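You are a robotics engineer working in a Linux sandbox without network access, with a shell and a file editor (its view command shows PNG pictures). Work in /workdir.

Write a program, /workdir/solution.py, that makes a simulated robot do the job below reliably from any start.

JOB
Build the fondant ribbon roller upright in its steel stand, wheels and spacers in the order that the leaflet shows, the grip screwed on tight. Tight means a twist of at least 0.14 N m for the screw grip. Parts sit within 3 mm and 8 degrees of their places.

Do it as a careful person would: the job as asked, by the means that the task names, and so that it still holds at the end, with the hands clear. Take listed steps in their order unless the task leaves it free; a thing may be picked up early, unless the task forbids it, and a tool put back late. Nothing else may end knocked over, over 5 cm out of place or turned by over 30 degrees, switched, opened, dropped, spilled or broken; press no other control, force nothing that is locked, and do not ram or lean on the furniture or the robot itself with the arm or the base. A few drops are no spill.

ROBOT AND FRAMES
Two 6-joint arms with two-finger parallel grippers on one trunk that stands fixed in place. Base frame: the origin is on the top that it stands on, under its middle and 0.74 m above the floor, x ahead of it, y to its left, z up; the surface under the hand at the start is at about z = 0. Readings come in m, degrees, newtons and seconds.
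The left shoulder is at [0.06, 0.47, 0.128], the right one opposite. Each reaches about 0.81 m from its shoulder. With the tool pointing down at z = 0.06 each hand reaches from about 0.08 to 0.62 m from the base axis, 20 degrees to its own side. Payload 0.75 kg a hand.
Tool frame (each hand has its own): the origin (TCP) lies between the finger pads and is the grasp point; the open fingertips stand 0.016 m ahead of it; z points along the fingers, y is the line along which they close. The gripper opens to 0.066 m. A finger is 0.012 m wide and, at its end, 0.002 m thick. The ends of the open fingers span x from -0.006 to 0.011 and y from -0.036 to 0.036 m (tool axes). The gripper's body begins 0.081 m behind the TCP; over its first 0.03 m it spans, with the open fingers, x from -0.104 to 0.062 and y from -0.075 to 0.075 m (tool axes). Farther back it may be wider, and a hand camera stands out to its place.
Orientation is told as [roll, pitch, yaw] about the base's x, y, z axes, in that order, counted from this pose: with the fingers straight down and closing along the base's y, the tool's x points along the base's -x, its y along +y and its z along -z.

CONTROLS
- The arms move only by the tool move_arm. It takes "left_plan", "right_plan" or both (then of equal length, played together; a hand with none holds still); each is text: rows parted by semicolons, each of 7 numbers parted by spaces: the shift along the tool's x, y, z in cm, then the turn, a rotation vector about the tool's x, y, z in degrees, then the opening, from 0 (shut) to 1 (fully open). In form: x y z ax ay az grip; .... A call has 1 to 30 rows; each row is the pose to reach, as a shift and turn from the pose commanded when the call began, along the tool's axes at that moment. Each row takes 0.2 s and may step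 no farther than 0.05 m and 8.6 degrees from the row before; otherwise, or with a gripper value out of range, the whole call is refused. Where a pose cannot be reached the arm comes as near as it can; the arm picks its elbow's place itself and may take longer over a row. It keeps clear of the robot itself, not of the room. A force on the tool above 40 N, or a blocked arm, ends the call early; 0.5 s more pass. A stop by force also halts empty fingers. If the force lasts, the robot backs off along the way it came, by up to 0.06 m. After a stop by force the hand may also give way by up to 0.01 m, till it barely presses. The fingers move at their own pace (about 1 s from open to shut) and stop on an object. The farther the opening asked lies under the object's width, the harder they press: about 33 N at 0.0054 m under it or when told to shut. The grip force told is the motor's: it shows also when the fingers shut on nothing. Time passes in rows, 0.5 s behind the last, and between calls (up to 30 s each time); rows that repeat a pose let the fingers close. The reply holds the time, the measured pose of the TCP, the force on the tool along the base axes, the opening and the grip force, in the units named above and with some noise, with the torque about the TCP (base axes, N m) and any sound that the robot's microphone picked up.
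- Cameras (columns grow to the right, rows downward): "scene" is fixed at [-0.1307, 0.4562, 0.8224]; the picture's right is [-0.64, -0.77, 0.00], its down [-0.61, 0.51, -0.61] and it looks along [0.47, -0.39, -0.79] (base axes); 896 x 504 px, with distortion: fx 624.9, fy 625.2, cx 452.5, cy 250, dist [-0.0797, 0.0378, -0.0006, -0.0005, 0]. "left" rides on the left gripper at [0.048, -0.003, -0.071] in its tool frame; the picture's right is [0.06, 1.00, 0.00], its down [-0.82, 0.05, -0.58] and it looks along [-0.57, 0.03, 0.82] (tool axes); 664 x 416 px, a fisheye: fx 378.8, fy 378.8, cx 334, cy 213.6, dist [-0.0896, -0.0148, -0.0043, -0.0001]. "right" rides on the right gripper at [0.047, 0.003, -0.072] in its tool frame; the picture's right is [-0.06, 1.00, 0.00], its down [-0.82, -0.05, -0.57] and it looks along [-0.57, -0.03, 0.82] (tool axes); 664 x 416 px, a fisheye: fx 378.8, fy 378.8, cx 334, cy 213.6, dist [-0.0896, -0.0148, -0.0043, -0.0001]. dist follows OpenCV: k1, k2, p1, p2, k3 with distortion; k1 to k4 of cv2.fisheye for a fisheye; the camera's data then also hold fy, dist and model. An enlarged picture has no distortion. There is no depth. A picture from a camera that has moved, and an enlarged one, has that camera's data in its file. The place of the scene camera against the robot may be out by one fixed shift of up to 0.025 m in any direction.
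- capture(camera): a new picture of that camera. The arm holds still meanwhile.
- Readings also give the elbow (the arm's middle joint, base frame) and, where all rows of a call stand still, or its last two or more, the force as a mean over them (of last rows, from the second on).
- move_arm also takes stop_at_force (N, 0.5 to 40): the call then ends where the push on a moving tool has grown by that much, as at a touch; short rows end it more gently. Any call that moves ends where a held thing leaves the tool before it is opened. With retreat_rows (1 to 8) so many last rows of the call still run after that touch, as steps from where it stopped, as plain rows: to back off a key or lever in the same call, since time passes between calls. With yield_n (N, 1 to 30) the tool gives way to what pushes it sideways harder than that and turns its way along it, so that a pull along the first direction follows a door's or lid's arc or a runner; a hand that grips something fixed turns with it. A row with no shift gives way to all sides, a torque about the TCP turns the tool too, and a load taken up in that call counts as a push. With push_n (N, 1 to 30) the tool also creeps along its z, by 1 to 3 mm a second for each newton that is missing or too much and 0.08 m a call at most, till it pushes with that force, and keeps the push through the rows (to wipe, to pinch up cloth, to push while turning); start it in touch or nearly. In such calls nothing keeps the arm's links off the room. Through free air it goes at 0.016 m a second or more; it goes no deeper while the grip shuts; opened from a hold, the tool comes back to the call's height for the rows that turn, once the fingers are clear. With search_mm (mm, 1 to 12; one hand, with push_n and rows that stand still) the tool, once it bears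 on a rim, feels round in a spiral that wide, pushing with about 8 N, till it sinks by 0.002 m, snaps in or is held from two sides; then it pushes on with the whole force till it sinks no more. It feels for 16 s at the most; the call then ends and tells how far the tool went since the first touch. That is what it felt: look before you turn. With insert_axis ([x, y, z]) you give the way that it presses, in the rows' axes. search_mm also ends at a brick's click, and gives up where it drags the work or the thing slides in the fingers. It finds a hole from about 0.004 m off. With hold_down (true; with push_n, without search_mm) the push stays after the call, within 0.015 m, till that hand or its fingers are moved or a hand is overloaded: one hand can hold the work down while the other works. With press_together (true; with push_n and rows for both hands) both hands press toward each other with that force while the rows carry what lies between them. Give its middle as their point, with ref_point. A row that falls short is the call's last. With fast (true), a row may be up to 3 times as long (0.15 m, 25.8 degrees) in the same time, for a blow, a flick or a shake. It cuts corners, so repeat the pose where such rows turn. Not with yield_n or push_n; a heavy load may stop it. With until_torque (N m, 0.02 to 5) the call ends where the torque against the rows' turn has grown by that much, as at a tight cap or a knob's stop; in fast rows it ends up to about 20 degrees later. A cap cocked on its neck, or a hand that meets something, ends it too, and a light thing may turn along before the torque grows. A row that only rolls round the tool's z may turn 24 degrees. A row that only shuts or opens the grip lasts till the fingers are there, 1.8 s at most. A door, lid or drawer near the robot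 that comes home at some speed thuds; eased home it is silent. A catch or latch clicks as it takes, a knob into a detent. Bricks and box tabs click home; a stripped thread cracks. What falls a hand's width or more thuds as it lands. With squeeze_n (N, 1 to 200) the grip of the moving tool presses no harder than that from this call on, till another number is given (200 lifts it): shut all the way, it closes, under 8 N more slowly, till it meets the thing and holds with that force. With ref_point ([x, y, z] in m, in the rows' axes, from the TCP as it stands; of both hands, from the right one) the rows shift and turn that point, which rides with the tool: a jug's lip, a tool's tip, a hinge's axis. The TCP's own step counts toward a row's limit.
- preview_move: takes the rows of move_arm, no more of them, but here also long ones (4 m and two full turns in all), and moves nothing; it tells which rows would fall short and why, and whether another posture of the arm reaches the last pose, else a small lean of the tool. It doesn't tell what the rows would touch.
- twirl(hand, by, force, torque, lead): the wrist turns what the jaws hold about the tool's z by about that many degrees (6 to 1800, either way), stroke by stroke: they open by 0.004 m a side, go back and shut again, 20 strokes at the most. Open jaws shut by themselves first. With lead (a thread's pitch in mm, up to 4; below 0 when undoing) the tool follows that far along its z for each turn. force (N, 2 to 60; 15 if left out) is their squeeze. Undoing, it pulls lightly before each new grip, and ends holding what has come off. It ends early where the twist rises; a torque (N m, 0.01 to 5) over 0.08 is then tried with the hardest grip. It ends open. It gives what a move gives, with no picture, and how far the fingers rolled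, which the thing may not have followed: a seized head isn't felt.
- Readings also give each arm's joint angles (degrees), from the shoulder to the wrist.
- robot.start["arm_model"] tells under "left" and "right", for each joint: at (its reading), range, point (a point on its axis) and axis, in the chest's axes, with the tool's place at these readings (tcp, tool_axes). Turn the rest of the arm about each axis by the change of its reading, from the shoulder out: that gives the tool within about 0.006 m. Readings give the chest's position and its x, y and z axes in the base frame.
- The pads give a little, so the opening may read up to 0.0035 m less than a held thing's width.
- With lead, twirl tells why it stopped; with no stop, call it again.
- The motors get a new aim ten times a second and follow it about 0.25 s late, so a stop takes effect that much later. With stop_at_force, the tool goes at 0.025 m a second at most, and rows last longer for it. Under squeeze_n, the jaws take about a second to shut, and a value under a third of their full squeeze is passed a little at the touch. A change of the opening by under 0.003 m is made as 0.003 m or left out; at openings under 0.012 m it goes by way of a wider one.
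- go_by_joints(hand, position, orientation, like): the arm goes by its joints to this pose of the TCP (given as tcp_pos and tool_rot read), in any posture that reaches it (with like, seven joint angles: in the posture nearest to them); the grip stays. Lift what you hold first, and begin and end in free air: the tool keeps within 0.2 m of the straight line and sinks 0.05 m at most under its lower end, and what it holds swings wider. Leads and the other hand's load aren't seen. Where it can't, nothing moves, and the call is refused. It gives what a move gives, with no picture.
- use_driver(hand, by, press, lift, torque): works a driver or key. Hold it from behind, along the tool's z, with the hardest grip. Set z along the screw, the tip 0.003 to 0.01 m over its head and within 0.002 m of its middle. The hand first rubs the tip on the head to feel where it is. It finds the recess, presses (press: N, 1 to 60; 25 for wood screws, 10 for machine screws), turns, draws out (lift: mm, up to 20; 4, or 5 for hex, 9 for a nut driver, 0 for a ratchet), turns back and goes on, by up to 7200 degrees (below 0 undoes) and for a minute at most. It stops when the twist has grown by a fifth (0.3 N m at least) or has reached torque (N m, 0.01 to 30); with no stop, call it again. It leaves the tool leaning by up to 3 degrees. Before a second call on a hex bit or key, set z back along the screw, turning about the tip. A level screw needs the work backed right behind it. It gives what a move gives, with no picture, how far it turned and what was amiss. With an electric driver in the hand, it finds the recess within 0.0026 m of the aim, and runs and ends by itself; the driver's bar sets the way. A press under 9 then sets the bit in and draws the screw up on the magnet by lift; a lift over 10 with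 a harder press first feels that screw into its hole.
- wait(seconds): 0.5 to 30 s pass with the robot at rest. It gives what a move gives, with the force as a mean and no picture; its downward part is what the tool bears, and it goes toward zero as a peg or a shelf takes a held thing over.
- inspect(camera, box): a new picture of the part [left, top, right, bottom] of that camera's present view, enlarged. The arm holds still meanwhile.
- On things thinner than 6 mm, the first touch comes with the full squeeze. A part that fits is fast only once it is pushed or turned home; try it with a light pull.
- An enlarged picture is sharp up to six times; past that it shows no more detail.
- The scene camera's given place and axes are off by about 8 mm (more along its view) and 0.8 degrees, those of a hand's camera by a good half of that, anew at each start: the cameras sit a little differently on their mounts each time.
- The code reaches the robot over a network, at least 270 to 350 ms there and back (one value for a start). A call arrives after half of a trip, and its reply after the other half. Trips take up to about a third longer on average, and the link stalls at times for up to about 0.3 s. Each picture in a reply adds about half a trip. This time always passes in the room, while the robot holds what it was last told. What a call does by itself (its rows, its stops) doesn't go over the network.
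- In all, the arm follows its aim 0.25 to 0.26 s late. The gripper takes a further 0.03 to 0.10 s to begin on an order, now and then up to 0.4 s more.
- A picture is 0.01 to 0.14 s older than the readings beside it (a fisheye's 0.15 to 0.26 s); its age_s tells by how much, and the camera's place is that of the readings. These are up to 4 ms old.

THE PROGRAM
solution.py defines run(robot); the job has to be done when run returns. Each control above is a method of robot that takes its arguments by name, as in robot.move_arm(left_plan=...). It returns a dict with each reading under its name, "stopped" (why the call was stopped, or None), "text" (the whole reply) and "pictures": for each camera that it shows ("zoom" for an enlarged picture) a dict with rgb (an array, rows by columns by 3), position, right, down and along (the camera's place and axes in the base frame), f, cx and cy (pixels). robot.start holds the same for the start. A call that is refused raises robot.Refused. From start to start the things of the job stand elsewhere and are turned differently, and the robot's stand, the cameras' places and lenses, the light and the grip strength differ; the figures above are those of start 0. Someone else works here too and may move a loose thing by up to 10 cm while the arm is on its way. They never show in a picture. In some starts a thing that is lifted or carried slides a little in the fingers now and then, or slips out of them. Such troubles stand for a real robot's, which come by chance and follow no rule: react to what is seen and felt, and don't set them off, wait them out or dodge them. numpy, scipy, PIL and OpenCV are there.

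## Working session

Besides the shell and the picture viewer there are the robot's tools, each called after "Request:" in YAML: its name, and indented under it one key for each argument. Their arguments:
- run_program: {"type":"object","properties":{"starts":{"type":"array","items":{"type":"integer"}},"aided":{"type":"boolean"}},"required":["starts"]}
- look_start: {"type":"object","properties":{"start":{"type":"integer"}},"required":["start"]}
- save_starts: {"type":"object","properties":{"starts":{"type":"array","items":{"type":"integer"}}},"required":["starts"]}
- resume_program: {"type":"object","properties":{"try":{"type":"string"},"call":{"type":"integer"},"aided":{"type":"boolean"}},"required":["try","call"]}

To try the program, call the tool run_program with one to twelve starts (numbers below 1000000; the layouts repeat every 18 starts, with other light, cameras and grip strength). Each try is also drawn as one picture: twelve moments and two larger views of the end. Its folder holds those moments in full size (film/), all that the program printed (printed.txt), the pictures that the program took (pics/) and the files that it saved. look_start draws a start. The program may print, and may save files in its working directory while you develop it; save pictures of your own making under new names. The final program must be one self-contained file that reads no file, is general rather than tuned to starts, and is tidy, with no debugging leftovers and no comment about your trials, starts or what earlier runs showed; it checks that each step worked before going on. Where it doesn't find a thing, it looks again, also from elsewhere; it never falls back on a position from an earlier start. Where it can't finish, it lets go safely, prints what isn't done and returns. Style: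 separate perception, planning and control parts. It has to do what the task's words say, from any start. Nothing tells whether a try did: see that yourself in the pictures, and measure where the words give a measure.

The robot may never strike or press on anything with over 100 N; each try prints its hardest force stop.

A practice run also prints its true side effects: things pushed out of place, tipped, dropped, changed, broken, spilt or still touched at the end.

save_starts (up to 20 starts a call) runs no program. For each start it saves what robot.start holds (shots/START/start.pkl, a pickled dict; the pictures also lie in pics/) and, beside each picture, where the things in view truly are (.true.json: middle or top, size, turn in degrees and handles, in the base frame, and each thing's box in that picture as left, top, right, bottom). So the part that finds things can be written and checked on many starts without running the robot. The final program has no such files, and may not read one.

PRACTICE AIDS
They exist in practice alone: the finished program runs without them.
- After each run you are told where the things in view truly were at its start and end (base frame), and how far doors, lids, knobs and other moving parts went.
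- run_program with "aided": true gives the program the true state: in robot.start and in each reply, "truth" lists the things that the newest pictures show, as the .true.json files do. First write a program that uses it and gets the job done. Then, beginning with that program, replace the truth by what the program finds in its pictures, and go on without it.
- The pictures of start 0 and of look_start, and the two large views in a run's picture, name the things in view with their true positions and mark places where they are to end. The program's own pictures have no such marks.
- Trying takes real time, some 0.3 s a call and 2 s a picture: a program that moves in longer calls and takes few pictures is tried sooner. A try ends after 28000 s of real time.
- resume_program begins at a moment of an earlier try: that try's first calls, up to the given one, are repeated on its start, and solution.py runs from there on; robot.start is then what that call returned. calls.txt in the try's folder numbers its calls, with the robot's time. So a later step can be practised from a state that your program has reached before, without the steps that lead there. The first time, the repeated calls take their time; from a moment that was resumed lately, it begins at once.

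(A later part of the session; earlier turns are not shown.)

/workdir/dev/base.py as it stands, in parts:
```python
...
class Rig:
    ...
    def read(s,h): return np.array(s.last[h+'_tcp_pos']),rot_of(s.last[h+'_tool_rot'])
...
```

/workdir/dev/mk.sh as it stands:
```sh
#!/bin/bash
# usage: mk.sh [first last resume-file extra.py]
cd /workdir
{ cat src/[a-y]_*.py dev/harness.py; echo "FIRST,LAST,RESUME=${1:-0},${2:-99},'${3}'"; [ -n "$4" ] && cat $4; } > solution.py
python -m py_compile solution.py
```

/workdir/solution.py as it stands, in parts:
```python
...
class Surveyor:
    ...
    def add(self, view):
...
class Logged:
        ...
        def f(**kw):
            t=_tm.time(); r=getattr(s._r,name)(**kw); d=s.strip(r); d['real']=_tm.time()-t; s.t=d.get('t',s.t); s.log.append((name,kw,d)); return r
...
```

View /tmp/m.png

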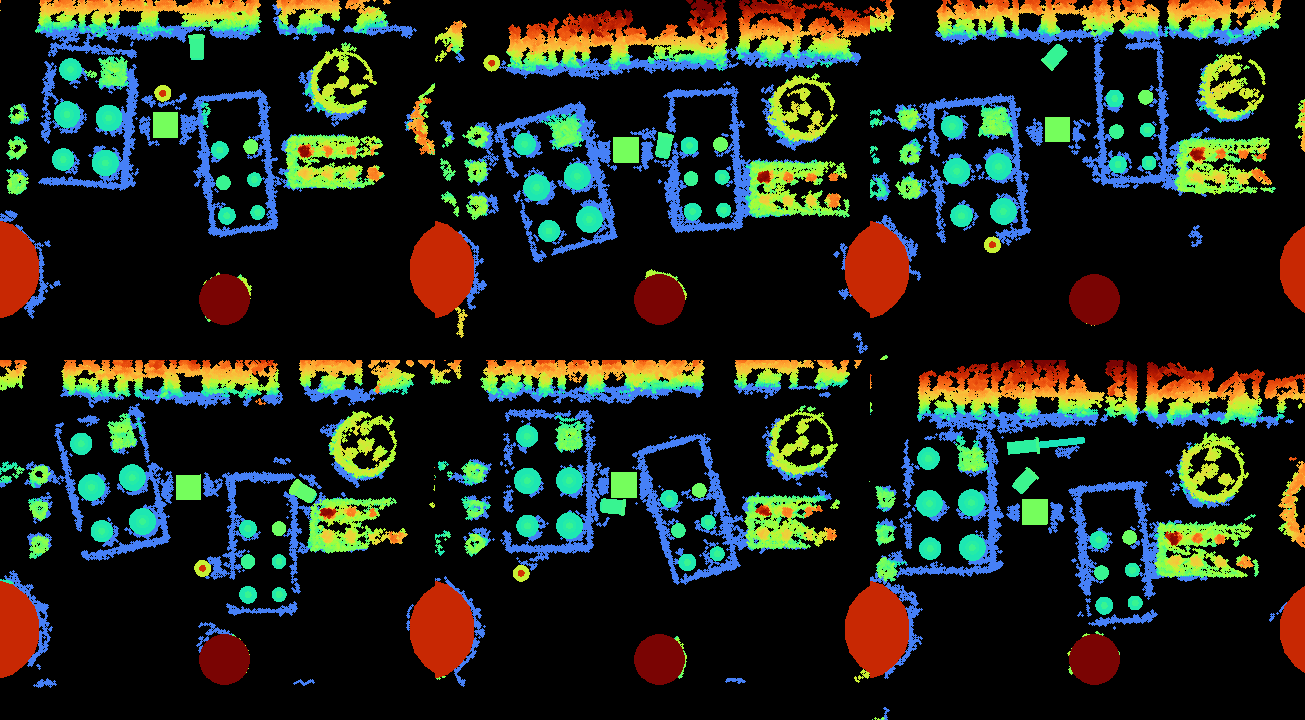

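```bash
cd /workdir; pkill -f dev/t18.py; cat /tmp/o0.txt /tmp/o1.txt | grep -v -e start27 -e start1[89] -e start2[12346]; bash dev/mk.sh; python -m pyflakes solution.py 2>&1 | head; cat > dev/undef.py <<'EOF'
import ast,builtins,sys,symtable
src=open(sys.argv[1]).read(); top=symtable.symtable(src,'s','exec')
G={s.get_name() for s in top.get_symbols() if s.is_assigned() or s.is_imported() or s.is_namespace()}; used=set()
def walk(t):
    for s in t.get_symbols():
        if s.is_referenced() and (s.is_global() or t is top):
            used.add(s.get_name())
            if s.get_name() not in G and not hasattr(builtins,s.get_name()): print('undefined',s.get_name(),'in',t.get_name())
        if t is not top and t.get_type()=='function' and s.is_local() and not s.is_referenced() and not s.is_free() and s.get_name() not in('_','self') and not any(s.get_name() in [x.get_name() for x in c.get_symbols()] for c in t.get_children()): print('unused local',s.get_name(),'in',t.get_name())
    for c in t.get_children(): walk(c)
walk(top); print('unused globals',G-used)
T=ast.parse(src); attrs={n.attr for n in ast.walk(T) if isinstance(n,ast.Attribute)}
print('unused methods',[f.name for c in ast.walk(T) if isinstance(c,ast.ClassDef) for f in c.body if isinstance(f,ast.FunctionDef) and f.name not in attrs and not f.name.startswith('__')])
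EOF
python dev/undef.py solution.py
```

```text
python3.13: No module named pyflakes
unused local corners in mark_square
unused local points in distance
unused local shift in freedom
unused local turn in freedom
unused local axes in freedom
unused local shape in __init__
unused local pose in __init__
unused local others in __init__
unused local .0 in genexpr
unused local .0 in genexpr
unused local .0 in genexpr
unused local others in colour_share
unused local points in colour_share
unused local .0 in genexpr
unused local .0 in genexpr
unused local .0 in genexpr
unused local kind in nearest
unused local within in nearest
unused local .0 in genexpr
unused local .0 in genexpr
unused local marks in rings
unused local .0 in genexpr
unused local .0 in genexpr
unused local weight in square_outline
unused local yaw in find_stand
unused local .0 in genexpr
unused local .0 in genexpr
unused local values in areas
unused local .0 in genexpr
unused local .0 in genexpr
unused local known in fits_by_colour
unused local .0 in genexpr
unused local .0 in genexpr
unused local known in fits_by_hole
unused local .0 in genexpr
unused local .0 in genexpr
unused local .0 in genexpr
unused local .0 in genexpr
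unused local others in accept
unused local .0 in genexpr
unused local part in shapes_near
unused local .0 in genexpr
unused local .0 in genexpr
unused local .0 in genexpr
unused local .0 in genexpr
unused local .0 in genexpr
unused local smear in without_specks
unused local without in heights
unused local heights in cost_table
unused local grasps in cost_table
unused local spun in cost_table
unused local chain in cost_table
unused local lean in resting_poses
unused local height in resting_poses
unused local axis in resting_poses
unused local wanted in sweep
unused local .0 in genexpr
unused local .0 in genexpr
unused local robot in __init__
unused local .0 in genexpr
unused local arm in genexpr
unused local rests in set_aside
unused local .0 in genexpr
unused local s in persistent_id
unused local .0 in genexpr
unused local s in persistent_load
unused local .0 in genexpr
unused local s in strip
unused local .0 in genexpr
unused globals {'yaw', '_os', 'run'}
unused methods ['persistent_id', 'persistent_load']
```

Request:
run_program:
  starts: [36,38,39,40,42,43,44,46,50,51,52,53]
  aided: true

```text
start 36: the program ran to its end; ended at 576 s after 267 calls; force stops 0; side effects: roller spindle is still touched; picture: runs/010_start36/film.png
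truly, at the start (base frame, m): roller spindle middle [0.469, 0.339, 0.077], turned 161.0 degrees; washer middle [0.307, -0.057, 0.022], turned -87.0 degrees; edge wheel middle [0.245, 0.167, 0.023], turned -74.0 degrees; narrow spacer middle [0.179, -0.126, 0.023], turned -87.0 degrees; stitch wheel middle [0.135, 0.223, 0.023], turned -74.0 degrees; medium spacer middle [0.241, -0.061, 0.025], turned -87.0 degrees; stitch wheel middle [0.308, 0.273, 0.023], turned -74.0 degrees; narrow spacer middle [0.245, -0.122, 0.023], turned -87.0 degrees; edge wheel middle [0.158, 0.142, 0.023], turned -74.0 degrees; wide spacer middle [0.311, -0.119, 0.03], turned -87.0 degrees; wavy wheel middle [0.221, 0.248, 0.023], turned -74.0 degrees; washer middle [0.176, -0.064, 0.022], turned -87.0 degrees; screw grip middle [0.306, -0.006, 0.015], turned -103.0 degrees; centre rod middle [0.246, -0.209, 0.099], turned 90.0 degrees; spacer peg board middle [0.279, -0.089, 0.015], turned -87.0 degrees; nozzle cover middle [0.323, 0.367, 0.021], turned 90.0 degrees
truly, at the end (base frame, m): roller spindle middle [0.298, 0.072, 0.116], turned 173.0 degrees; washer middle [0.307, -0.057, 0.022], turned -87.0 degrees; edge wheel middle [0.245, 0.167, 0.023], turned -74.0 degrees; narrow spacer middle [0.179, -0.126, 0.023], turned -87.0 degrees; stitch wheel middle [0.135, 0.223, 0.023], turned -74.0 degrees; medium spacer middle [0.241, -0.061, 0.025], turned -87.0 degrees; stitch wheel middle [0.308, 0.273, 0.023], turned -74.0 degrees; narrow spacer middle [0.245, -0.122, 0.023], turned -87.0 degrees; edge wheel middle [0.158, 0.142, 0.023], turned -74.0 degrees; wide spacer middle [0.311, -0.119, 0.03], turned -87.0 degrees; wavy wheel middle [0.221, 0.248, 0.023], turned -74.0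 degrees; washer middle [0.176, -0.064, 0.022], turned -87.0 degrees; screw grip middle [0.306, -0.006, 0.015], turned -103.0 degrees; wheel peg board middle [0.233, 0.207, 0.018], turned -74.0 degrees; spacer peg board middle [0.279, -0.089, 0.015], turned -87.0 degrees; pinstriped tier middle [0.308, -0.54, 0.054], turned -90.0 degrees
Step 1: the spindle did not go into the socket.
Step 1: the spindle did not go into the socket.
Step 1: the spindle did not go into the socket.
Step 1: the spindle did not go into the socket.
Step 1: the spindle did not go into the socket.
Step 1: the spindle did not go into the socket.
Step 1: the spindle did not go into the socket.
Traceback (most recent call last):
  File "solution.py", line 2018, in run
    try: dev_run(_R)
         ~~~~~~~^^^^
  File "solution.py", line 2024, in dev_run
    job.reach_stage(k); checkpoint(job,str(k))
    ~~~~~~~~~~~~~~~^^^
  File "solution.py", line 1950, in reach_stage
    raise Trouble(f"the {ORDER[count - 1].name} could not be put in its place")
<run_path>.Trouble: the spindle could not be put in its place

cpu 106 t 574.8

start 38: the program ran to its end; ended at 569 s after 266 calls; force stops 0; side effects: roller spindle is still touched; picture: runs/010_start38/film.png
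truly, at the start (base frame, m): roller spindle middle [0.196, 0.143, 0.077], turned -33.0 degrees; washer middle [0.371, -0.027, 0.022], turned -93.0 degrees; edge wheel middle [0.382, 0.192, 0.023], turned -86.0 degrees; narrow spacer middle [0.236, -0.081, 0.023], turned -93.0 degrees; stitch wheel middle [0.287, 0.269, 0.023], turned -86.0 degrees; medium spacer middle [0.306, -0.023, 0.025], turned -93.0 degrees; stitch wheel middle [0.466, 0.282, 0.023], turned -86.0 degrees; narrow spacer middle [0.302, -0.085, 0.023], turned -93.0 degrees; edge wheel middle [0.293, 0.185, 0.023], turned -86.0 degrees; wide spacer middle [0.368, -0.089, 0.03], turned -93.0 degrees; wavy wheel middle [0.377, 0.275, 0.023], turned -86.0 degrees; washer middle [0.24, -0.019, 0.022], turned -93.0 degrees; screw grip middle [0.447, 0.034, 0.015], turned 124.0 degrees; centre rod middle [0.296, -0.209, 0.099], turned 90.0 degrees; short dowel straw middle [0.25, -0.209, 0.049], turned 90.0 degrees; spacer peg board middle [0.34, -0.056, 0.015], turned -93.0 degrees
truly, at the end (base frame, m): roller spindle middle [0.347, 0.072, 0.118], turned -5.0 degrees; washer middle [0.371, -0.027, 0.022], turned -93.0 degrees; edge wheel middle [0.382, 0.192, 0.023], turned -86.0 degrees; narrow spacer middle [0.236, -0.081, 0.023], turned -93.0 degrees; stitch wheel middle [0.287, 0.269, 0.023], turned -86.0 degrees; medium spacer middle [0.306, -0.023, 0.025], turned -93.0 degrees; stitch wheel middle [0.466, 0.282, 0.023], turned -86.0 degrees; narrow spacer middle [0.302, -0.085, 0.023], turned -93.0 degrees; edge wheel middle [0.293, 0.185, 0.023], turned -86.0 degrees; wide spacer middle [0.368, -0.089, 0.03], turned -93.0 degrees; wavy wheel middle [0.377, 0.275, 0.023], turned -86.0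 degrees; washer middle [0.24, -0.019, 0.022], turned -93.0 degrees; screw grip middle [0.447, 0.034, 0.015], turned 124.0 degrees; spacer peg board middle [0.34, -0.056, 0.015], turned -93.0 degrees; wheel peg board middle [0.38, 0.234, 0.018], turned -86.0 degrees; pinstriped tier middle [0.358, -0.54, 0.054], turned -90.0 degrees
Step 1: the spindle did not go into the socket.
Step 1: the spindle did not go into the socket.
Step 1: the spindle did not go into the socket.
Step 1: the spindle did not go into the socket.
Step 1: the spindle did not go into the socket.
Step 1: the spindle did not go into the socket.
Step 1: the spindle did not go into the socket.
Traceback (most recent call last):
  File "solution.py", line 2018, in run
    try: dev_run(_R)
         ~~~~~~~^^^^
  File "solution.py", line 2024, in dev_run
    job.reach_stage(k); checkpoint(job,str(k))
    ~~~~~~~~~~~~~~~^^^
  File "solution.py", line 1950, in reach_stage
    raise Trouble(f"the {ORDER[count - 1].name} could not be put in its place")
<run_path>.Trouble: the spindle could not be put in its place

cpu 108 t 568.1

start 39: the program ran to its end; ended at 588 s after 280 calls; force stops 0; side effects: roller spindle is still touched; picture: runs/010_start39/film.png
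truly, at the start (base frame, m): roller spindle middle [0.185, 0.041, 0.077], turned 27.0 degrees; washer middle [0.265, -0.05, 0.022], turned -90.0 degrees; edge wheel middle [0.367, 0.182, 0.023], turned -77.0 degrees; narrow spacer middle [0.133, -0.112, 0.023], turned -90.0 degrees; stitch wheel middle [0.26, 0.244, 0.023], turned -77.0 degrees; medium spacer middle [0.199, -0.05, 0.025], turned -90.0 degrees; stitch wheel middle [0.435, 0.285, 0.023], turned -77.0 degrees; narrow spacer middle [0.199, -0.112, 0.023], turned -90.0 degrees; edge wheel middle [0.279, 0.162, 0.023], turned -77.0 degrees; wide spacer middle [0.265, -0.112, 0.03], turned -90.0 degrees; wavy wheel middle [0.347, 0.264, 0.023], turned -77.0 degrees; washer middle [0.133, -0.05, 0.022], turned -90.0 degrees; screw grip middle [0.338, -0.161, 0.019], turned -42.0 degrees; centre rod middle [0.296, -0.209, 0.099], turned 90.0 degrees; long dowel straw middle [0.296, -0.255, 0.067], turned 90.0 degrees; short dowel straw middle [0.25, -0.209, 0.049], turned 90.0 degrees
truly, at the end (base frame, m): roller spindle middle [0.347, 0.071, 0.118], turned 103.0 degrees; washer middle [0.265, -0.05, 0.022], turned -90.0 degrees; edge wheel middle [0.367, 0.182, 0.023], turned -77.0 degrees; narrow spacer middle [0.133, -0.112, 0.023], turned -90.0 degrees; stitch wheel middle [0.26, 0.244, 0.023], turned -77.0 degrees; medium spacer middle [0.199, -0.05, 0.025], turned -90.0 degrees; stitch wheel middle [0.435, 0.285, 0.023], turned -77.0 degrees; narrow spacer middle [0.199, -0.112, 0.023], turned -90.0 degrees; edge wheel middle [0.279, 0.162, 0.023], turned -77.0 degrees; wide spacer middle [0.265, -0.112, 0.03], turned -90.0 degrees; wavy wheel middle [0.347, 0.264, 0.023], turned -77.0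 degrees; washer middle [0.133, -0.05, 0.022], turned -90.0 degrees; screw grip middle [0.338, -0.161, 0.019], turned -42.0 degrees; wheel peg board middle [0.357, 0.223, 0.018], turned -77.0 degrees; spacer peg board middle [0.235, -0.081, 0.015], turned -90.0 degrees; pinstriped tier middle [0.358, -0.54, 0.054], turned -90.0 degrees
Step 1: the spindle did not go into the socket.
Step 1: the spindle did not go into the socket.
Step 1: the spindle did not go into the socket.
Step 1: the spindle did not go into the socket.
Step 1: the spindle did not go into the socket.
Step 1: the spindle did not go into the socket.
solution.py:1762: RuntimeWarning: invalid value encountered in arccos
  trace("take", view, kind, fit, part.pose, others, arm=arm.side, tilt=np.arccos(-step.tool[2, 2]) / DEG, rest=step.rest is not None)
Step 1: the spindle did not go into the socket.
Traceback (most recent call last):
  File "solution.py", line 2018, in run
    try: dev_run(_R)
         ~~~~~~~^^^^
  File "solution.py", line 2024, in dev_run
    job.reach_stage(k); checkpoint(job,str(k))
    ~~~~~~~~~~~~~~~^^^
  File "solution.py", line 1950, in reach_stage
    raise Trouble(f"the {ORDER[count - 1].name} could not be put in its place")
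<run_path>.Trouble: the spindle could not be put in its place

cpu 104 t 587.4

start 40: the program ran to its end; ended at 1 s after 1 calls; force stops 0; side effects: none; picture: runs/010_start40/film.png
truly, at the start (base frame, m): roller spindle middle [0.411, 0.125, 0.077], turned -84.0 degrees; washer middle [0.298, 0.011, 0.022], turned -84.0 degrees; edge wheel middle [0.362, 0.233, 0.023], turned -95.0 degrees; narrow spacer middle [0.173, -0.064, 0.023], turned -84.0 degrees; stitch wheel middle [0.279, 0.324, 0.023], turned -95.0 degrees; medium spacer middle [0.232, 0.004, 0.025], turned -84.0 degrees; stitch wheel middle [0.458, 0.309, 0.023], turned -95.0 degrees; narrow spacer middle [0.238, -0.057, 0.023], turned -84.0 degrees; edge wheel middle [0.272, 0.24, 0.023], turned -95.0 degrees; wide spacer middle [0.304, -0.05, 0.03], turned -84.0 degrees; wavy wheel middle [0.369, 0.317, 0.023], turned -95.0 degrees; washer middle [0.166, -0.002, 0.022], turned -84.0 degrees; screw grip middle [0.502, 0.057, 0.015], turned 111.0 degrees; centre rod middle [0.296, -0.159, 0.099], turned 90.0 degrees; spacer peg board middle [0.271, -0.023, 0.015], turned -84.0 degrees; short dowel straw middle [0.25, -0.159, 0.049], turned 90.0 degrees
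truly, at the end (base frame, m): roller spindle middle [0.411, 0.125, 0.077], turned -84.0 degrees; washer middle [0.298, 0.011, 0.022], turned -84.0 degrees; edge wheel middle [0.362, 0.233, 0.023], turned -95.0 degrees; narrow spacer middle [0.173, -0.064, 0.023], turned -84.0 degrees; stitch wheel middle [0.279, 0.324, 0.023], turned -95.0 degrees; medium spacer middle [0.232, 0.004, 0.025], turned -84.0 degrees; stitch wheel middle [0.458, 0.309, 0.023], turned -95.0 degrees; narrow spacer middle [0.238, -0.057, 0.023], turned -84.0 degrees; edge wheel middle [0.272, 0.24, 0.023], turned -95.0 degrees; wide spacer middle [0.304, -0.05, 0.03], turned -84.0 degrees; wavy wheel middle [0.369, 0.317, 0.023], turned -95.0 degrees; washer middle [0.166, -0.002, 0.022], turned -84.0 degrees; screw grip middle [0.502, 0.057, 0.015], turned 111.0 degrees; centre rod middle [0.296, -0.159, 0.099], turned 90.0 degrees; spacer peg board middle [0.271, -0.023, 0.015], turned -84.0 degrees; short dowel straw middle [0.25, -0.159, 0.049], turned 90.0 degrees
  r = _umath_linalg.det(a, signature=signature)
    u, s, vh = gufunc(a, signature=signature)
               ~~~~~~^^^^^^^^^^^^^^^^^^^^^^^^
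    raise LinAlgError("SVD did not converge")
numpy.linalg.LinAlgError: SVD did not converge

cpu 1 t 0.9

start 42: the program ran to its end; ended at 1266 s after 445 calls; force stops 0; side effects: none; picture: runs/010_start42/film.png
truly, at the start (base frame, m): roller spindle middle [0.433, 0.098, 0.016], turned -174.0 degrees; washer middle [0.243, -0.008, 0.022], turned -85.0 degrees; edge wheel middle [0.316, 0.247, 0.023], turned -89.0 degrees; narrow spacer middle [0.117, -0.082, 0.023], turned -85.0 degrees; stitch wheel middle [0.224, 0.329, 0.023], turned -89.0 degrees; medium spacer middle [0.177, -0.014, 0.025], turned -85.0 degrees; stitch wheel middle [0.404, 0.333, 0.023], turned -89.0 degrees; narrow spacer middle [0.183, -0.076, 0.023], turned -85.0 degrees; edge wheel middle [0.226, 0.245, 0.023], turned -89.0 degrees; wide spacer middle [0.248, -0.07, 0.03], turned -85.0 degrees; wavy wheel middle [0.314, 0.331, 0.023], turned -89.0 degrees; washer middle [0.111, -0.02, 0.022], turned -85.0 degrees; screw grip middle [0.359, 0.141, 0.015], turned 137.0 degrees; pinstriped tier middle [0.308, -0.49, 0.054], turned -90.0 degrees; wheel peg board middle [0.315, 0.289, 0.018], turned -89.0 degrees; cake leaflet middle [0.582, -0.32, 0.133], turned -90.0 degrees
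truly, at the end (base frame, m): roller spindle middle [0.298, 0.12, 0.085], turned 87.0 degrees; edge wheel middle [0.298, 0.12, 0.077], turned -112.0 degrees; stitch wheel middle [0.298, 0.12, 0.088], turned -112.0 degrees; medium spacer middle [0.298, 0.12, 0.096], turned -71.0 degrees; stitch wheel middle [0.298, 0.12, 0.103], turned -112.0 degrees; edge wheel middle [0.298, 0.12, 0.114], turned -142.0 degrees; wide spacer middle [0.298, 0.12, 0.127], turned -111.0 degrees; wavy wheel middle [0.298, 0.12, 0.139], turned -68.0 degrees; washer middle [0.298, 0.12, 0.144], turned 176.0 degrees; screw grip middle [0.298, 0.12, 0.172], turned -82.0 degrees; pinstriped tier middle [0.308, -0.49, 0.054], turned -90.0 degrees; screw ring middle [0.253, 0.487, 0.013], turned 90.0 degrees; nozzle cover middle [0.253, 0.417, 0.021], turned 90.0 degrees; screw ring middle [0.323, 0.487, 0.013], turned 90.0 degrees; nozzle cover middle [0.323, 0.417, 0.021], turned 90.0 degrees; screw ring middle [0.183, 0.487, 0.013], turned 90.0 degrees
Step 1: the spindle is not seen in its place.
Step 13: the screw grip is not where it was.
DONE
cpu 174 t 1266.3

start 43: the program ran to its end; ended at 1008 s after 466 calls; force stops 0; side effects: none; picture: runs/010_start43/film.png
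truly, at the start (base frame, m): roller spindle middle [0.24, 0.082, 0.077], turned -28.0 degrees; washer middle [0.395, 0.006, 0.022], turned -87.0 degrees; edge wheel middle [0.335, 0.251, 0.023], turned -91.0 degrees; narrow spacer middle [0.267, -0.064, 0.023], turned -87.0 degrees; stitch wheel middle [0.247, 0.337, 0.023], turned -91.0 degrees; medium spacer middle [0.329, 0.002, 0.025], turned -87.0 degrees; stitch wheel middle [0.427, 0.333, 0.023], turned -91.0 degrees; narrow spacer middle [0.333, -0.06, 0.023], turned -87.0 degrees; edge wheel middle [0.245, 0.253, 0.023], turned -91.0 degrees; wide spacer middle [0.399, -0.056, 0.03], turned -87.0 degrees; wavy wheel middle [0.337, 0.335, 0.023], turned -91.0 degrees; washer middle [0.263, -0.002, 0.022], turned -87.0 degrees; screw grip middle [0.45, 0.153, 0.015], turned 66.0 degrees; centre rod middle [0.296, -0.159, 0.099], turned 90.0 degrees; short dowel straw middle [0.25, -0.159, 0.049], turned 90.0 degrees; long dowel straw middle [0.296, -0.205, 0.067], turned 90.0 degrees
truly, at the end (base frame, m): roller spindle middle [0.348, 0.12, 0.085], turned -2.0 degrees; washer middle [0.348, 0.12, 0.144], turned -43.0 degrees; edge wheel middle [0.348, 0.121, 0.077], turned -99.0 degrees; stitch wheel middle [0.348, 0.121, 0.088], turned -110.0 degrees; medium spacer middle [0.348, 0.12, 0.096], turned -59.0 degrees; stitch wheel middle [0.348, 0.121, 0.103], turned -151.0 degrees; narrow spacer middle [0.348, 0.12, 0.082], turned -69.0 degrees; edge wheel middle [0.348, 0.121, 0.114], turned -94.0 degrees; wavy wheel middle [0.348, 0.12, 0.139], turned -46.0 degrees; washer middle [0.348, 0.12, 0.072], turned -136.0 degrees; screw grip middle [0.348, 0.12, 0.183], turned 167.0 degrees; spacer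 peg board middle [0.367, -0.028, 0.015], turned -87.0 degrees; pinstriped tier middle [0.358, -0.49, 0.054], turned -90.0 degrees; wheel peg board middle [0.336, 0.293, 0.018], turned -91.0 degrees; roller leaflet middle [0.623, 0.139, 0.133], turned -88.0 degrees; centre rod middle [0.296, -0.159, 0.099], turned 90.0 degrees
solution.py:1762: RuntimeWarning: invalid value encountered in arccos
  trace("take", view, kind, fit, part.pose, others, arm=arm.side, tilt=np.arccos(-step.tool[2, 2]) / DEG, rest=step.rest is not None)
Step 6: the medium spacer is not seen in its place.
Step 9: the edge wheel is not seen in its place.
Step 13: the left hand cannot rise from where it is.
Step 13: the left hand cannot rise from where it is.
Step 13: the left hand cannot rise from where it is.
Step 13: the left hand cannot rise from where it is.
Step 13: the left hand cannot rise from where it is.
Step 13: the left hand cannot rise from where it is.
Step 13: the left hand cannot rise from where it is.
Traceback (most recent call last):
  File "solution.py", line 2018, in run
    try: dev_run(_R)
         ~~~~~~~^^^^
  File "solution.py", line 2024, in dev_run
    job.reach_stage(k); checkpoint(job,str(k))
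    ~~~~~~~~~~~~~~~^^^
  File "solution.py", line 1950, in reach_stage
    raise Trouble(f"the {ORDER[count - 1].name} could not be put in its place")
<run_path>.Trouble: the screw grip could not be put in its place

cpu 149 t 1008.1

start 44: the program did not end by itself; ended at 127 s after 54 calls; force stops 0; side effects: none; picture: runs/010_start44/film.png
truly, at the start (base frame, m): roller spindle middle [-0.037, 0.19, 0.018], turned -30.0 degrees; washer middle [0.259, -0.08, 0.022], turned -79.0 degrees; edge wheel middle [0.237, 0.127, 0.023], turned -91.0 degrees; narrow spacer middle [0.142, -0.167, 0.023], turned -79.0 degrees; stitch wheel middle [0.148, 0.212, 0.023], turned -91.0 degrees; medium spacer middle [0.194, -0.093, 0.025], turned -79.0 degrees; stitch wheel middle [0.328, 0.211, 0.023], turned -91.0 degrees; narrow spacer middle [0.206, -0.154, 0.023], turned -79.0 degrees; edge wheel middle [0.147, 0.128, 0.023], turned -91.0 degrees; wide spacer middle [0.271, -0.141, 0.03], turned -79.0 degrees; wavy wheel middle [0.238, 0.211, 0.023], turned -91.0 degrees; washer middle [0.129, -0.106, 0.022], turned -79.0 degrees; screw grip middle [0.385, -0.186, 0.015], turned -113.0 degrees; centre rod middle [0.246, -0.259, 0.099], turned 90.0 degrees; long dowel straw middle [0.246, -0.305, 0.067], turned 90.0 degrees; grass tier middle [0.383, -0.335, 0.031], turned -90.0 degrees
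truly, at the end (base frame, m): roller spindle middle [-0.037, 0.19, 0.018], turned -30.0 degrees; washer middle [0.259, -0.08, 0.022], turned -79.0 degrees; edge wheel middle [0.237, 0.127, 0.023], turned -91.0 degrees; narrow spacer middle [0.142, -0.167, 0.023], turned -79.0 degrees; stitch wheel middle [0.148, 0.212, 0.023], turned -91.0 degrees; medium spacer middle [0.194, -0.093, 0.025], turned -79.0 degrees; stitch wheel middle [0.328, 0.211, 0.023], turned -91.0 degrees; narrow spacer middle [0.206, -0.154, 0.023], turned -79.0 degrees; edge wheel middle [0.147, 0.128, 0.023], turned -91.0 degrees; wide spacer middle [0.271, -0.141, 0.03], turned -79.0 degrees; wavy wheel middle [0.238, 0.211, 0.023], turned -91.0 degrees; washer middle [0.129, -0.106, 0.022], turned -79.0 degrees; screw grip middle [0.385, -0.186, 0.015], turned -113.0 degrees; long dowel straw middle [0.246, -0.397, 0.067], turned 90.0 degrees; long dowel straw middle [0.2, -0.397, 0.067], turned 90.0 degrees; pinstriped tier middle [0.308, -0.59, 0.054], turned -90.0 degrees

start 46: the program ran to its end; ended at 1322 s after 408 calls; force stops 0; side effects: none; picture: runs/010_start46/film.png
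truly, at the start (base frame, m): roller spindle middle [0.349, 0.086, 0.077], turned 38.0 degrees; washer middle [0.237, 0.007, 0.022], turned -85.0 degrees; edge wheel middle [0.307, 0.251, 0.023], turned -86.0 degrees; narrow spacer middle [0.111, -0.066, 0.023], turned -85.0 degrees; stitch wheel middle [0.211, 0.329, 0.023], turned -86.0 degrees; medium spacer middle [0.171, 0.001, 0.025], turned -85.0 degrees; stitch wheel middle [0.391, 0.341, 0.023], turned -86.0 degrees; narrow spacer middle [0.176, -0.06, 0.023], turned -85.0 degrees; edge wheel middle [0.217, 0.246, 0.023], turned -86.0 degrees; wide spacer middle [0.242, -0.054, 0.03], turned -85.0 degrees; wavy wheel middle [0.301, 0.335, 0.023], turned -86.0 degrees; washer middle [0.105, -0.004, 0.022], turned -85.0 degrees; screw grip middle [0.211, 0.159, 0.015], turned 95.0 degrees; pinstriped tier middle [0.308, -0.49, 0.054], turned -90.0 degrees; wheel peg board middle [0.304, 0.293, 0.018], turned -86.0 degrees; nozzle cover middle [0.323, 0.417, 0.021], turned 90.0 degrees
truly, at the end (base frame, m): roller spindle middle [0.298, 0.12, 0.085], turned 88.0 degrees; edge wheel middle [0.298, 0.12, 0.077], turned -154.0 degrees; stitch wheel middle [0.298, 0.12, 0.088], turned -108.0 degrees; stitch wheel middle [0.298, 0.12, 0.103], turned -136.0 degrees; edge wheel middle [0.298, 0.12, 0.114], turned -61.0 degrees; wide spacer middle [0.298, 0.121, 0.127], turned 165.0 degrees; wavy wheel middle [0.298, 0.121, 0.139], turned -60.0 degrees; washer middle [0.298, 0.121, 0.144], turned -86.0 degrees; screw grip middle [0.298, 0.12, 0.172], turned -51.0 degrees; pinstriped tier middle [0.308, -0.49, 0.054], turned -90.0 degrees; screw ring middle [0.253, 0.487, 0.013], turned 90.0 degrees; nozzle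 cover middle [0.253, 0.417, 0.021], turned 90.0 degrees; screw ring middle [0.323, 0.487, 0.013], turned 90.0 degrees; nozzle cover middle [0.323, 0.417, 0.021], turned 90.0 degrees; screw ring middle [0.183, 0.487, 0.013], turned 90.0 degrees; nozzle cover middle [0.183, 0.417, 0.021], turned 90.0 degrees
Step 6: the medium spacer is not seen in its place.
DONE
cpu 151 t 1321.5

start 50: the program ran to its end; ended at 564 s after 267 calls; force stops 0; side effects: roller spindle is still touched; picture: runs/010_start50/film.png
truly, at the start (base frame, m): roller spindle middle [0.295, 0.175, 0.077], turned -150.0 degrees; washer middle [0.389, 0.02, 0.022], turned -81.0 degrees; edge wheel middle [0.284, 0.24, 0.023], turned -92.0 degrees; narrow spacer middle [0.268, -0.061, 0.023], turned -81.0 degrees; stitch wheel middle [0.198, 0.327, 0.023], turned -92.0 degrees; medium spacer middle [0.324, 0.01, 0.025], turned -81.0 degrees; stitch wheel middle [0.377, 0.32, 0.023], turned -92.0 degrees; narrow spacer middle [0.333, -0.051, 0.023], turned -81.0 degrees; edge wheel middle [0.194, 0.243, 0.023], turned -92.0 degrees; wide spacer middle [0.399, -0.041, 0.03], turned -81.0 degrees; wavy wheel middle [0.287, 0.324, 0.023], turned -92.0 degrees; washer middle [0.259, 0.0, 0.022], turned -81.0 degrees; screw grip middle [0.16, 0.013, 0.015], turned -136.0 degrees; centre rod middle [0.296, -0.159, 0.099], turned 90.0 degrees; spacer peg board middle [0.364, -0.015, 0.015], turned -81.0 degrees; long dowel straw middle [0.296, -0.205, 0.067], turned 90.0 degrees
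truly, at the end (base frame, m): roller spindle middle [0.348, 0.122, 0.12], turned 115.0 degrees; washer middle [0.389, 0.02, 0.022], turned -81.0 degrees; edge wheel middle [0.284, 0.24, 0.023], turned -92.0 degrees; narrow spacer middle [0.268, -0.061, 0.023], turned -81.0 degrees; stitch wheel middle [0.198, 0.327, 0.023], turned -92.0 degrees; medium spacer middle [0.324, 0.01, 0.025], turned -81.0 degrees; stitch wheel middle [0.377, 0.32, 0.023], turned -92.0 degrees; narrow spacer middle [0.333, -0.051, 0.023], turned -81.0 degrees; edge wheel middle [0.194, 0.243, 0.023], turned -92.0 degrees; wide spacer middle [0.399, -0.041, 0.03], turned -81.0 degrees; wavy wheel middle [0.287, 0.324, 0.023], turned -92.0 degrees; washer middle [0.259, 0.0, 0.022], turned -81.0 degrees; screw grip middle [0.16, 0.013, 0.015], turned -136.0 degrees; spacer peg board middle [0.364, -0.015, 0.015], turned -81.0 degrees; wheel peg board middle [0.286, 0.282, 0.018], turned -92.0 degrees; pinstriped tier middle [0.358, -0.49, 0.054], turned -90.0 degrees
Step 1: the spindle did not go into the socket.
Step 1: the spindle did not go into the socket.
Step 1: the spindle did not go into the socket.
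Step 1: the spindle did not go into the socket.
Step 1: the spindle did not go into the socket.
Step 1: the spindle did not go into the socket.
Step 1: the spindle did not go into the socket.
Traceback (most recent call last):
  File "solution.py", line 2018, in run
    try: dev_run(_R)
         ~~~~~~~^^^^
  File "solution.py", line 2024, in dev_run
    job.reach_stage(k); checkpoint(job,str(k))
    ~~~~~~~~~~~~~~~^^^
  File "solution.py", line 1950, in reach_stage
    raise Trouble(f"the {ORDER[count - 1].name} could not be put in its place")
<run_path>.Trouble: the spindle could not be put in its place

cpu 100 t 563.3

start 51: the program ran to its end; ended at 1035 s after 460 calls; force stops 0; side effects: none; picture: runs/010_start51/film.png
truly, at the start (base frame, m): roller spindle middle [0.194, -0.004, 0.077], turned 97.0 degrees; washer middle [0.298, -0.097, 0.022], turned -87.0 degrees; edge wheel middle [0.29, 0.135, 0.023], turned -90.0 degrees; narrow spacer middle [0.169, -0.166, 0.023], turned -87.0 degrees; stitch wheel middle [0.199, 0.218, 0.023], turned -90.0 degrees; medium spacer middle [0.232, -0.1, 0.025], turned -87.0 degrees; stitch wheel middle [0.379, 0.219, 0.023], turned -90.0 degrees; narrow spacer middle [0.235, -0.162, 0.023], turned -87.0 degrees; edge wheel middle [0.2, 0.134, 0.023], turned -90.0 degrees; wide spacer middle [0.301, -0.159, 0.03], turned -87.0 degrees; wavy wheel middle [0.289, 0.219, 0.023], turned -90.0 degrees; washer middle [0.166, -0.104, 0.022], turned -87.0 degrees; screw grip middle [0.348, -0.227, 0.015], turned -115.0 degrees; centre rod middle [0.246, -0.259, 0.099], turned 90.0 degrees; long dowel straw middle [0.246, -0.305, 0.067], turned 90.0 degrees; roller leaflet middle [0.545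, 0.041, 0.133], turned -90.0 degrees
truly, at the end (base frame, m): roller spindle middle [0.298, 0.02, 0.085], turned 90.0 degrees; edge wheel middle [0.29, 0.134, 0.023], turned -90.0 degrees; narrow spacer middle [0.168, -0.166, 0.023], turned -87.0 degrees; stitch wheel middle [0.2, 0.218, 0.023], turned -90.0 degrees; medium spacer middle [0.298, 0.02, 0.096], turned -103.0 degrees; stitch wheel middle [0.298, 0.02, 0.088], turned -14.0 degrees; narrow spacer middle [0.298, 0.02, 0.082], turned 2.0 degrees; edge wheel middle [0.298, 0.019, 0.077], turned -64.0 degrees; wide spacer middle [0.3, -0.16, 0.03], turned -87.0 degrees; wavy wheel middle [0.29, 0.218, 0.023], turned -90.0 degrees; washer middle [0.165, -0.104, 0.022], turned -87.0 degrees; screw grip middle [0.348, -0.227, 0.015], turned -115.0 degrees; nozzle cover middle [0.183, 0.317, 0.021], turned 90.0 degrees; nozzle cover middle [0.253, 0.317, 0.021], turned 90.0 degrees; screw ring middle [0.183, 0.387, 0.013], turned 90.0 degrees; screw ring middle [0.253, 0.387, 0.013], turned 90.0 degrees
Step 6: the medium spacer did not go onto the rod.
Step 6: the medium spacer is not seen in its place.
Step 6: the medium spacer is not where it was.
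Step 6: the medium spacer is not where it was.
Step 6: the medium spacer is not where it was.
Step 6: the medium spacer is not where it was.
Step 6: the medium spacer is not where it was.
Traceback (most recent call last):
  File "solution.py", line 2018, in run
    try: dev_run(_R)
         ~~~~~~~^^^^
  File "solution.py", line 2024, in dev_run
    job.reach_stage(k); checkpoint(job,str(k))
    ~~~~~~~~~~~~~~~^^^
  File "solution.py", line 1950, in reach_stage
    raise Trouble(f"the {ORDER[count - 1].name} could not be put in its place")
<run_path>.Trouble: the medium spacer could not be put in its place

cpu 177 t 1034.2

start 52: the program did not end by itself; ended at 127 s after 54 calls; force stops 0; side effects: none; picture: runs/010_start52/film.png
truly, at the start (base frame, m): roller spindle middle [0.507, 0.141, 0.077], turned 1.0 degrees; washer middle [0.344, -0.039, 0.022], turned -93.0 degrees; edge wheel middle [0.358, 0.188, 0.023], turned -90.0 degrees; narrow spacer middle [0.209, -0.095, 0.023], turned -93.0 degrees; stitch wheel middle [0.268, 0.272, 0.023], turned -90.0 degrees; medium spacer middle [0.278, -0.036, 0.025], turned -93.0 degrees; stitch wheel middle [0.448, 0.272, 0.023], turned -90.0 degrees; narrow spacer middle [0.275, -0.098, 0.023], turned -93.0 degrees; edge wheel middle [0.268, 0.188, 0.023], turned -90.0 degrees; wide spacer middle [0.341, -0.101, 0.03], turned -93.0 degrees; wavy wheel middle [0.358, 0.272, 0.023], turned -90.0 degrees; washer middle [0.212, -0.033, 0.022], turned -93.0 degrees; screw grip middle [0.449, 0.097, 0.015], turned 136.0 degrees; centre rod middle [0.296, -0.209, 0.099], turned 90.0 degrees; wheel peg board middle [0.358, 0.23, 0.018], turned -90.0 degrees; long dowel straw middle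 [0.296, -0.255, 0.067], turned 90.0 degrees
truly, at the end (base frame, m): roller spindle middle [0.507, 0.141, 0.077], turned 1.0 degrees; washer middle [0.344, -0.039, 0.022], turned -93.0 degrees; edge wheel middle [0.358, 0.188, 0.023], turned -90.0 degrees; narrow spacer middle [0.209, -0.095, 0.023], turned -93.0 degrees; stitch wheel middle [0.268, 0.272, 0.023], turned -90.0 degrees; medium spacer middle [0.278, -0.036, 0.025], turned -93.0 degrees; stitch wheel middle [0.448, 0.272, 0.023], turned -90.0 degrees; narrow spacer middle [0.275, -0.098, 0.023], turned -93.0 degrees; edge wheel middle [0.268, 0.188, 0.023], turned -90.0 degrees; wide spacer middle [0.341, -0.101, 0.03], turned -93.0 degrees; wavy wheel middle [0.358, 0.272, 0.023], turned -90.0 degrees; washer middle [0.212, -0.033, 0.022], turned -93.0 degrees; screw grip middle [0.449, 0.097, 0.015], turned 136.0 degrees; pinstriped tier middle [0.358, -0.54, 0.054], turned -90.0 degrees; long dowel straw middle [0.25, -0.347, 0.067], turned 90.0 degrees; long dowel straw middle [0.296, -0.347, 0.067], turned 90.0 degrees

start 53: the program ran to its end; ended at 320 s after 139 calls; force stops 0; side effects: roller washer0 is still touched; picture: runs/010_start53/film.png
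truly, at the start (base frame, m): roller spindle middle [0.393, 0.032, 0.077], turned 64.0 degrees; washer middle [0.323, -0.055, 0.022], turned -92.0 degrees; edge wheel middle [0.303, 0.192, 0.023], turned -96.0 degrees; narrow spacer middle [0.188, -0.112, 0.023], turned -92.0 degrees; stitch wheel middle [0.222, 0.285, 0.023], turned -96.0 degrees; medium spacer middle [0.257, -0.053, 0.025], turned -92.0 degrees; stitch wheel middle [0.401, 0.266, 0.023], turned -96.0 degrees; narrow spacer middle [0.254, -0.115, 0.023], turned -92.0 degrees; edge wheel middle [0.213, 0.202, 0.023], turned -96.0 degrees; wide spacer middle [0.32, -0.117, 0.03], turned -92.0 degrees; wavy wheel middle [0.312, 0.275, 0.023], turned -96.0 degrees; washer middle [0.191, -0.05, 0.022], turned -92.0 degrees; screw grip middle [0.231, 0.09, 0.015], turned -154.0 degrees; centre rod middle [0.246, -0.209, 0.099], turned 90.0 degrees; spacer peg board middle [0.292, -0.085, 0.015], turned -92.0 degrees; wheel peg board middle [0.307, 0.234, 0.018], turned -96.0 degrees
truly, at the end (base frame, m): roller spindle middle [0.298, 0.07, 0.085], turned 90.0 degrees; washer middle [0.3, 0.071, 0.264], turned -62.0 degrees; edge wheel middle [0.303, 0.192, 0.023], turned -96.0 degrees; narrow spacer middle [0.189, -0.112, 0.023], turned -92.0 degrees; stitch wheel middle [0.222, 0.285, 0.023], turned -96.0 degrees; medium spacer middle [0.258, -0.053, 0.025], turned -92.0 degrees; stitch wheel middle [0.401, 0.266, 0.023], turned -96.0 degrees; narrow spacer middle [0.255, -0.115, 0.023], turned -92.0 degrees; edge wheel middle [0.213, 0.202, 0.023], turned -96.0 degrees; wide spacer middle [0.321, -0.117, 0.03], turned -92.0 degrees; wavy wheel middle [0.312, 0.275, 0.023], turned -96.0 degrees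; washer middle [0.192, -0.05, 0.022], turned -92.0 degrees; screw grip middle [0.231, 0.09, 0.015], turned -154.0 degrees; pinstriped tier middle [0.308, -0.54, 0.054], turned -90.0 degrees; long dowel straw middle [0.246, -0.347, 0.067], turned 90.0 degrees; long dowel straw middle [0.2, -0.347, 0.067], turned 90.0 degrees
Step 1: the spindle did not go into the socket.
Step 1: the spindle did not go into the socket.
Step 2: the washer cannot be made out between the fingers.
Step 2: the washer cannot be made out between the fingers.
Step 2: the washer cannot be made out between the fingers.
Step 2: the hand has no room to put the part down.
Step 2: the hand has no room to put the part down.
Step 2: the hand has no room to put the part down.
Step 2: the hand has no room to put the part down.
Traceback (most recent call last):
  File "solution.py", line 2018, in run
    try: dev_run(_R)
         ~~~~~~~^^^^
  File "solution.py", line 2024, in dev_run
    job.reach_stage(k); checkpoint(job,str(k))
    ~~~~~~~~~~~~~~~^^^
  File "solution.py", line 1950, in reach_stage
    raise Trouble(f"the {ORDER[count - 1].name} could not be put in its place")
<run_path>.Trouble: the washer could not be put in its place

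cpu 73 t 319.3
```

```bash
cd /workdir; ls; ls src dev; wc -l src/*.py; ls runs | tail -20
```

```text
__pycache__
dev
pics
runs
shots
solution.py
src
start0
truths.txt
dev:
a1.py
ba.py
base.py
camlib.py
ck.py
common.py
dbg.py
e1.py
e2.py
e3.py
e4.py
e5.py
ed.py
fitm.py
fr.py
fr2.py
harness.py
kin.py
lib.py
mk.sh
mont.py
o1.py
pnp.pkl
pnp.py
st.py
sv.py
t1.py
t10.py
t11.py
t12.py
t13.py
t14.py
t15.py
t16.py
t17.py
t18.py
t19.py
t2.py
t20.py
t21.py
t22.py
t23.py
t24.py
t25.py
t26.py
t27.py
t28.py
t3.py
t4.py
t5.py
t6.py
t7.py
t8.py
t9.py
undef.py

src:
a_head.py
b_geometry.py
c_shapes.py
d_view.py
e_rings.py
f_calib.py
g_parts.py
h_clutter.py
k_room.py
l_grasps.py
m_paths.py
n_looks.py
p_control.py
s_job.py
   33 src/a_head.py
  131 src/b_geometry.py
  187 src/c_shapes.py
  209 src/d_view.py
   72 src/e_rings.py
  118 src/f_calib.py
  238 src/g_parts.py
   52 src/h_clutter.py
  145 src/k_room.py
  151 src/l_grasps.py
   55 src/m_paths.py
   50 src/n_looks.py
  214 src/p_control.py
  306 src/s_job.py
 1961 total
008_start26
008_start29
008_start30
008_start31
008_start33
008_start45
009_start27
009_start29
010_start36
010_start38
010_start39
010_start40
010_start42
010_start43
010_start44
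010_start46
010_start50
010_start51
010_start52
010_start53
```

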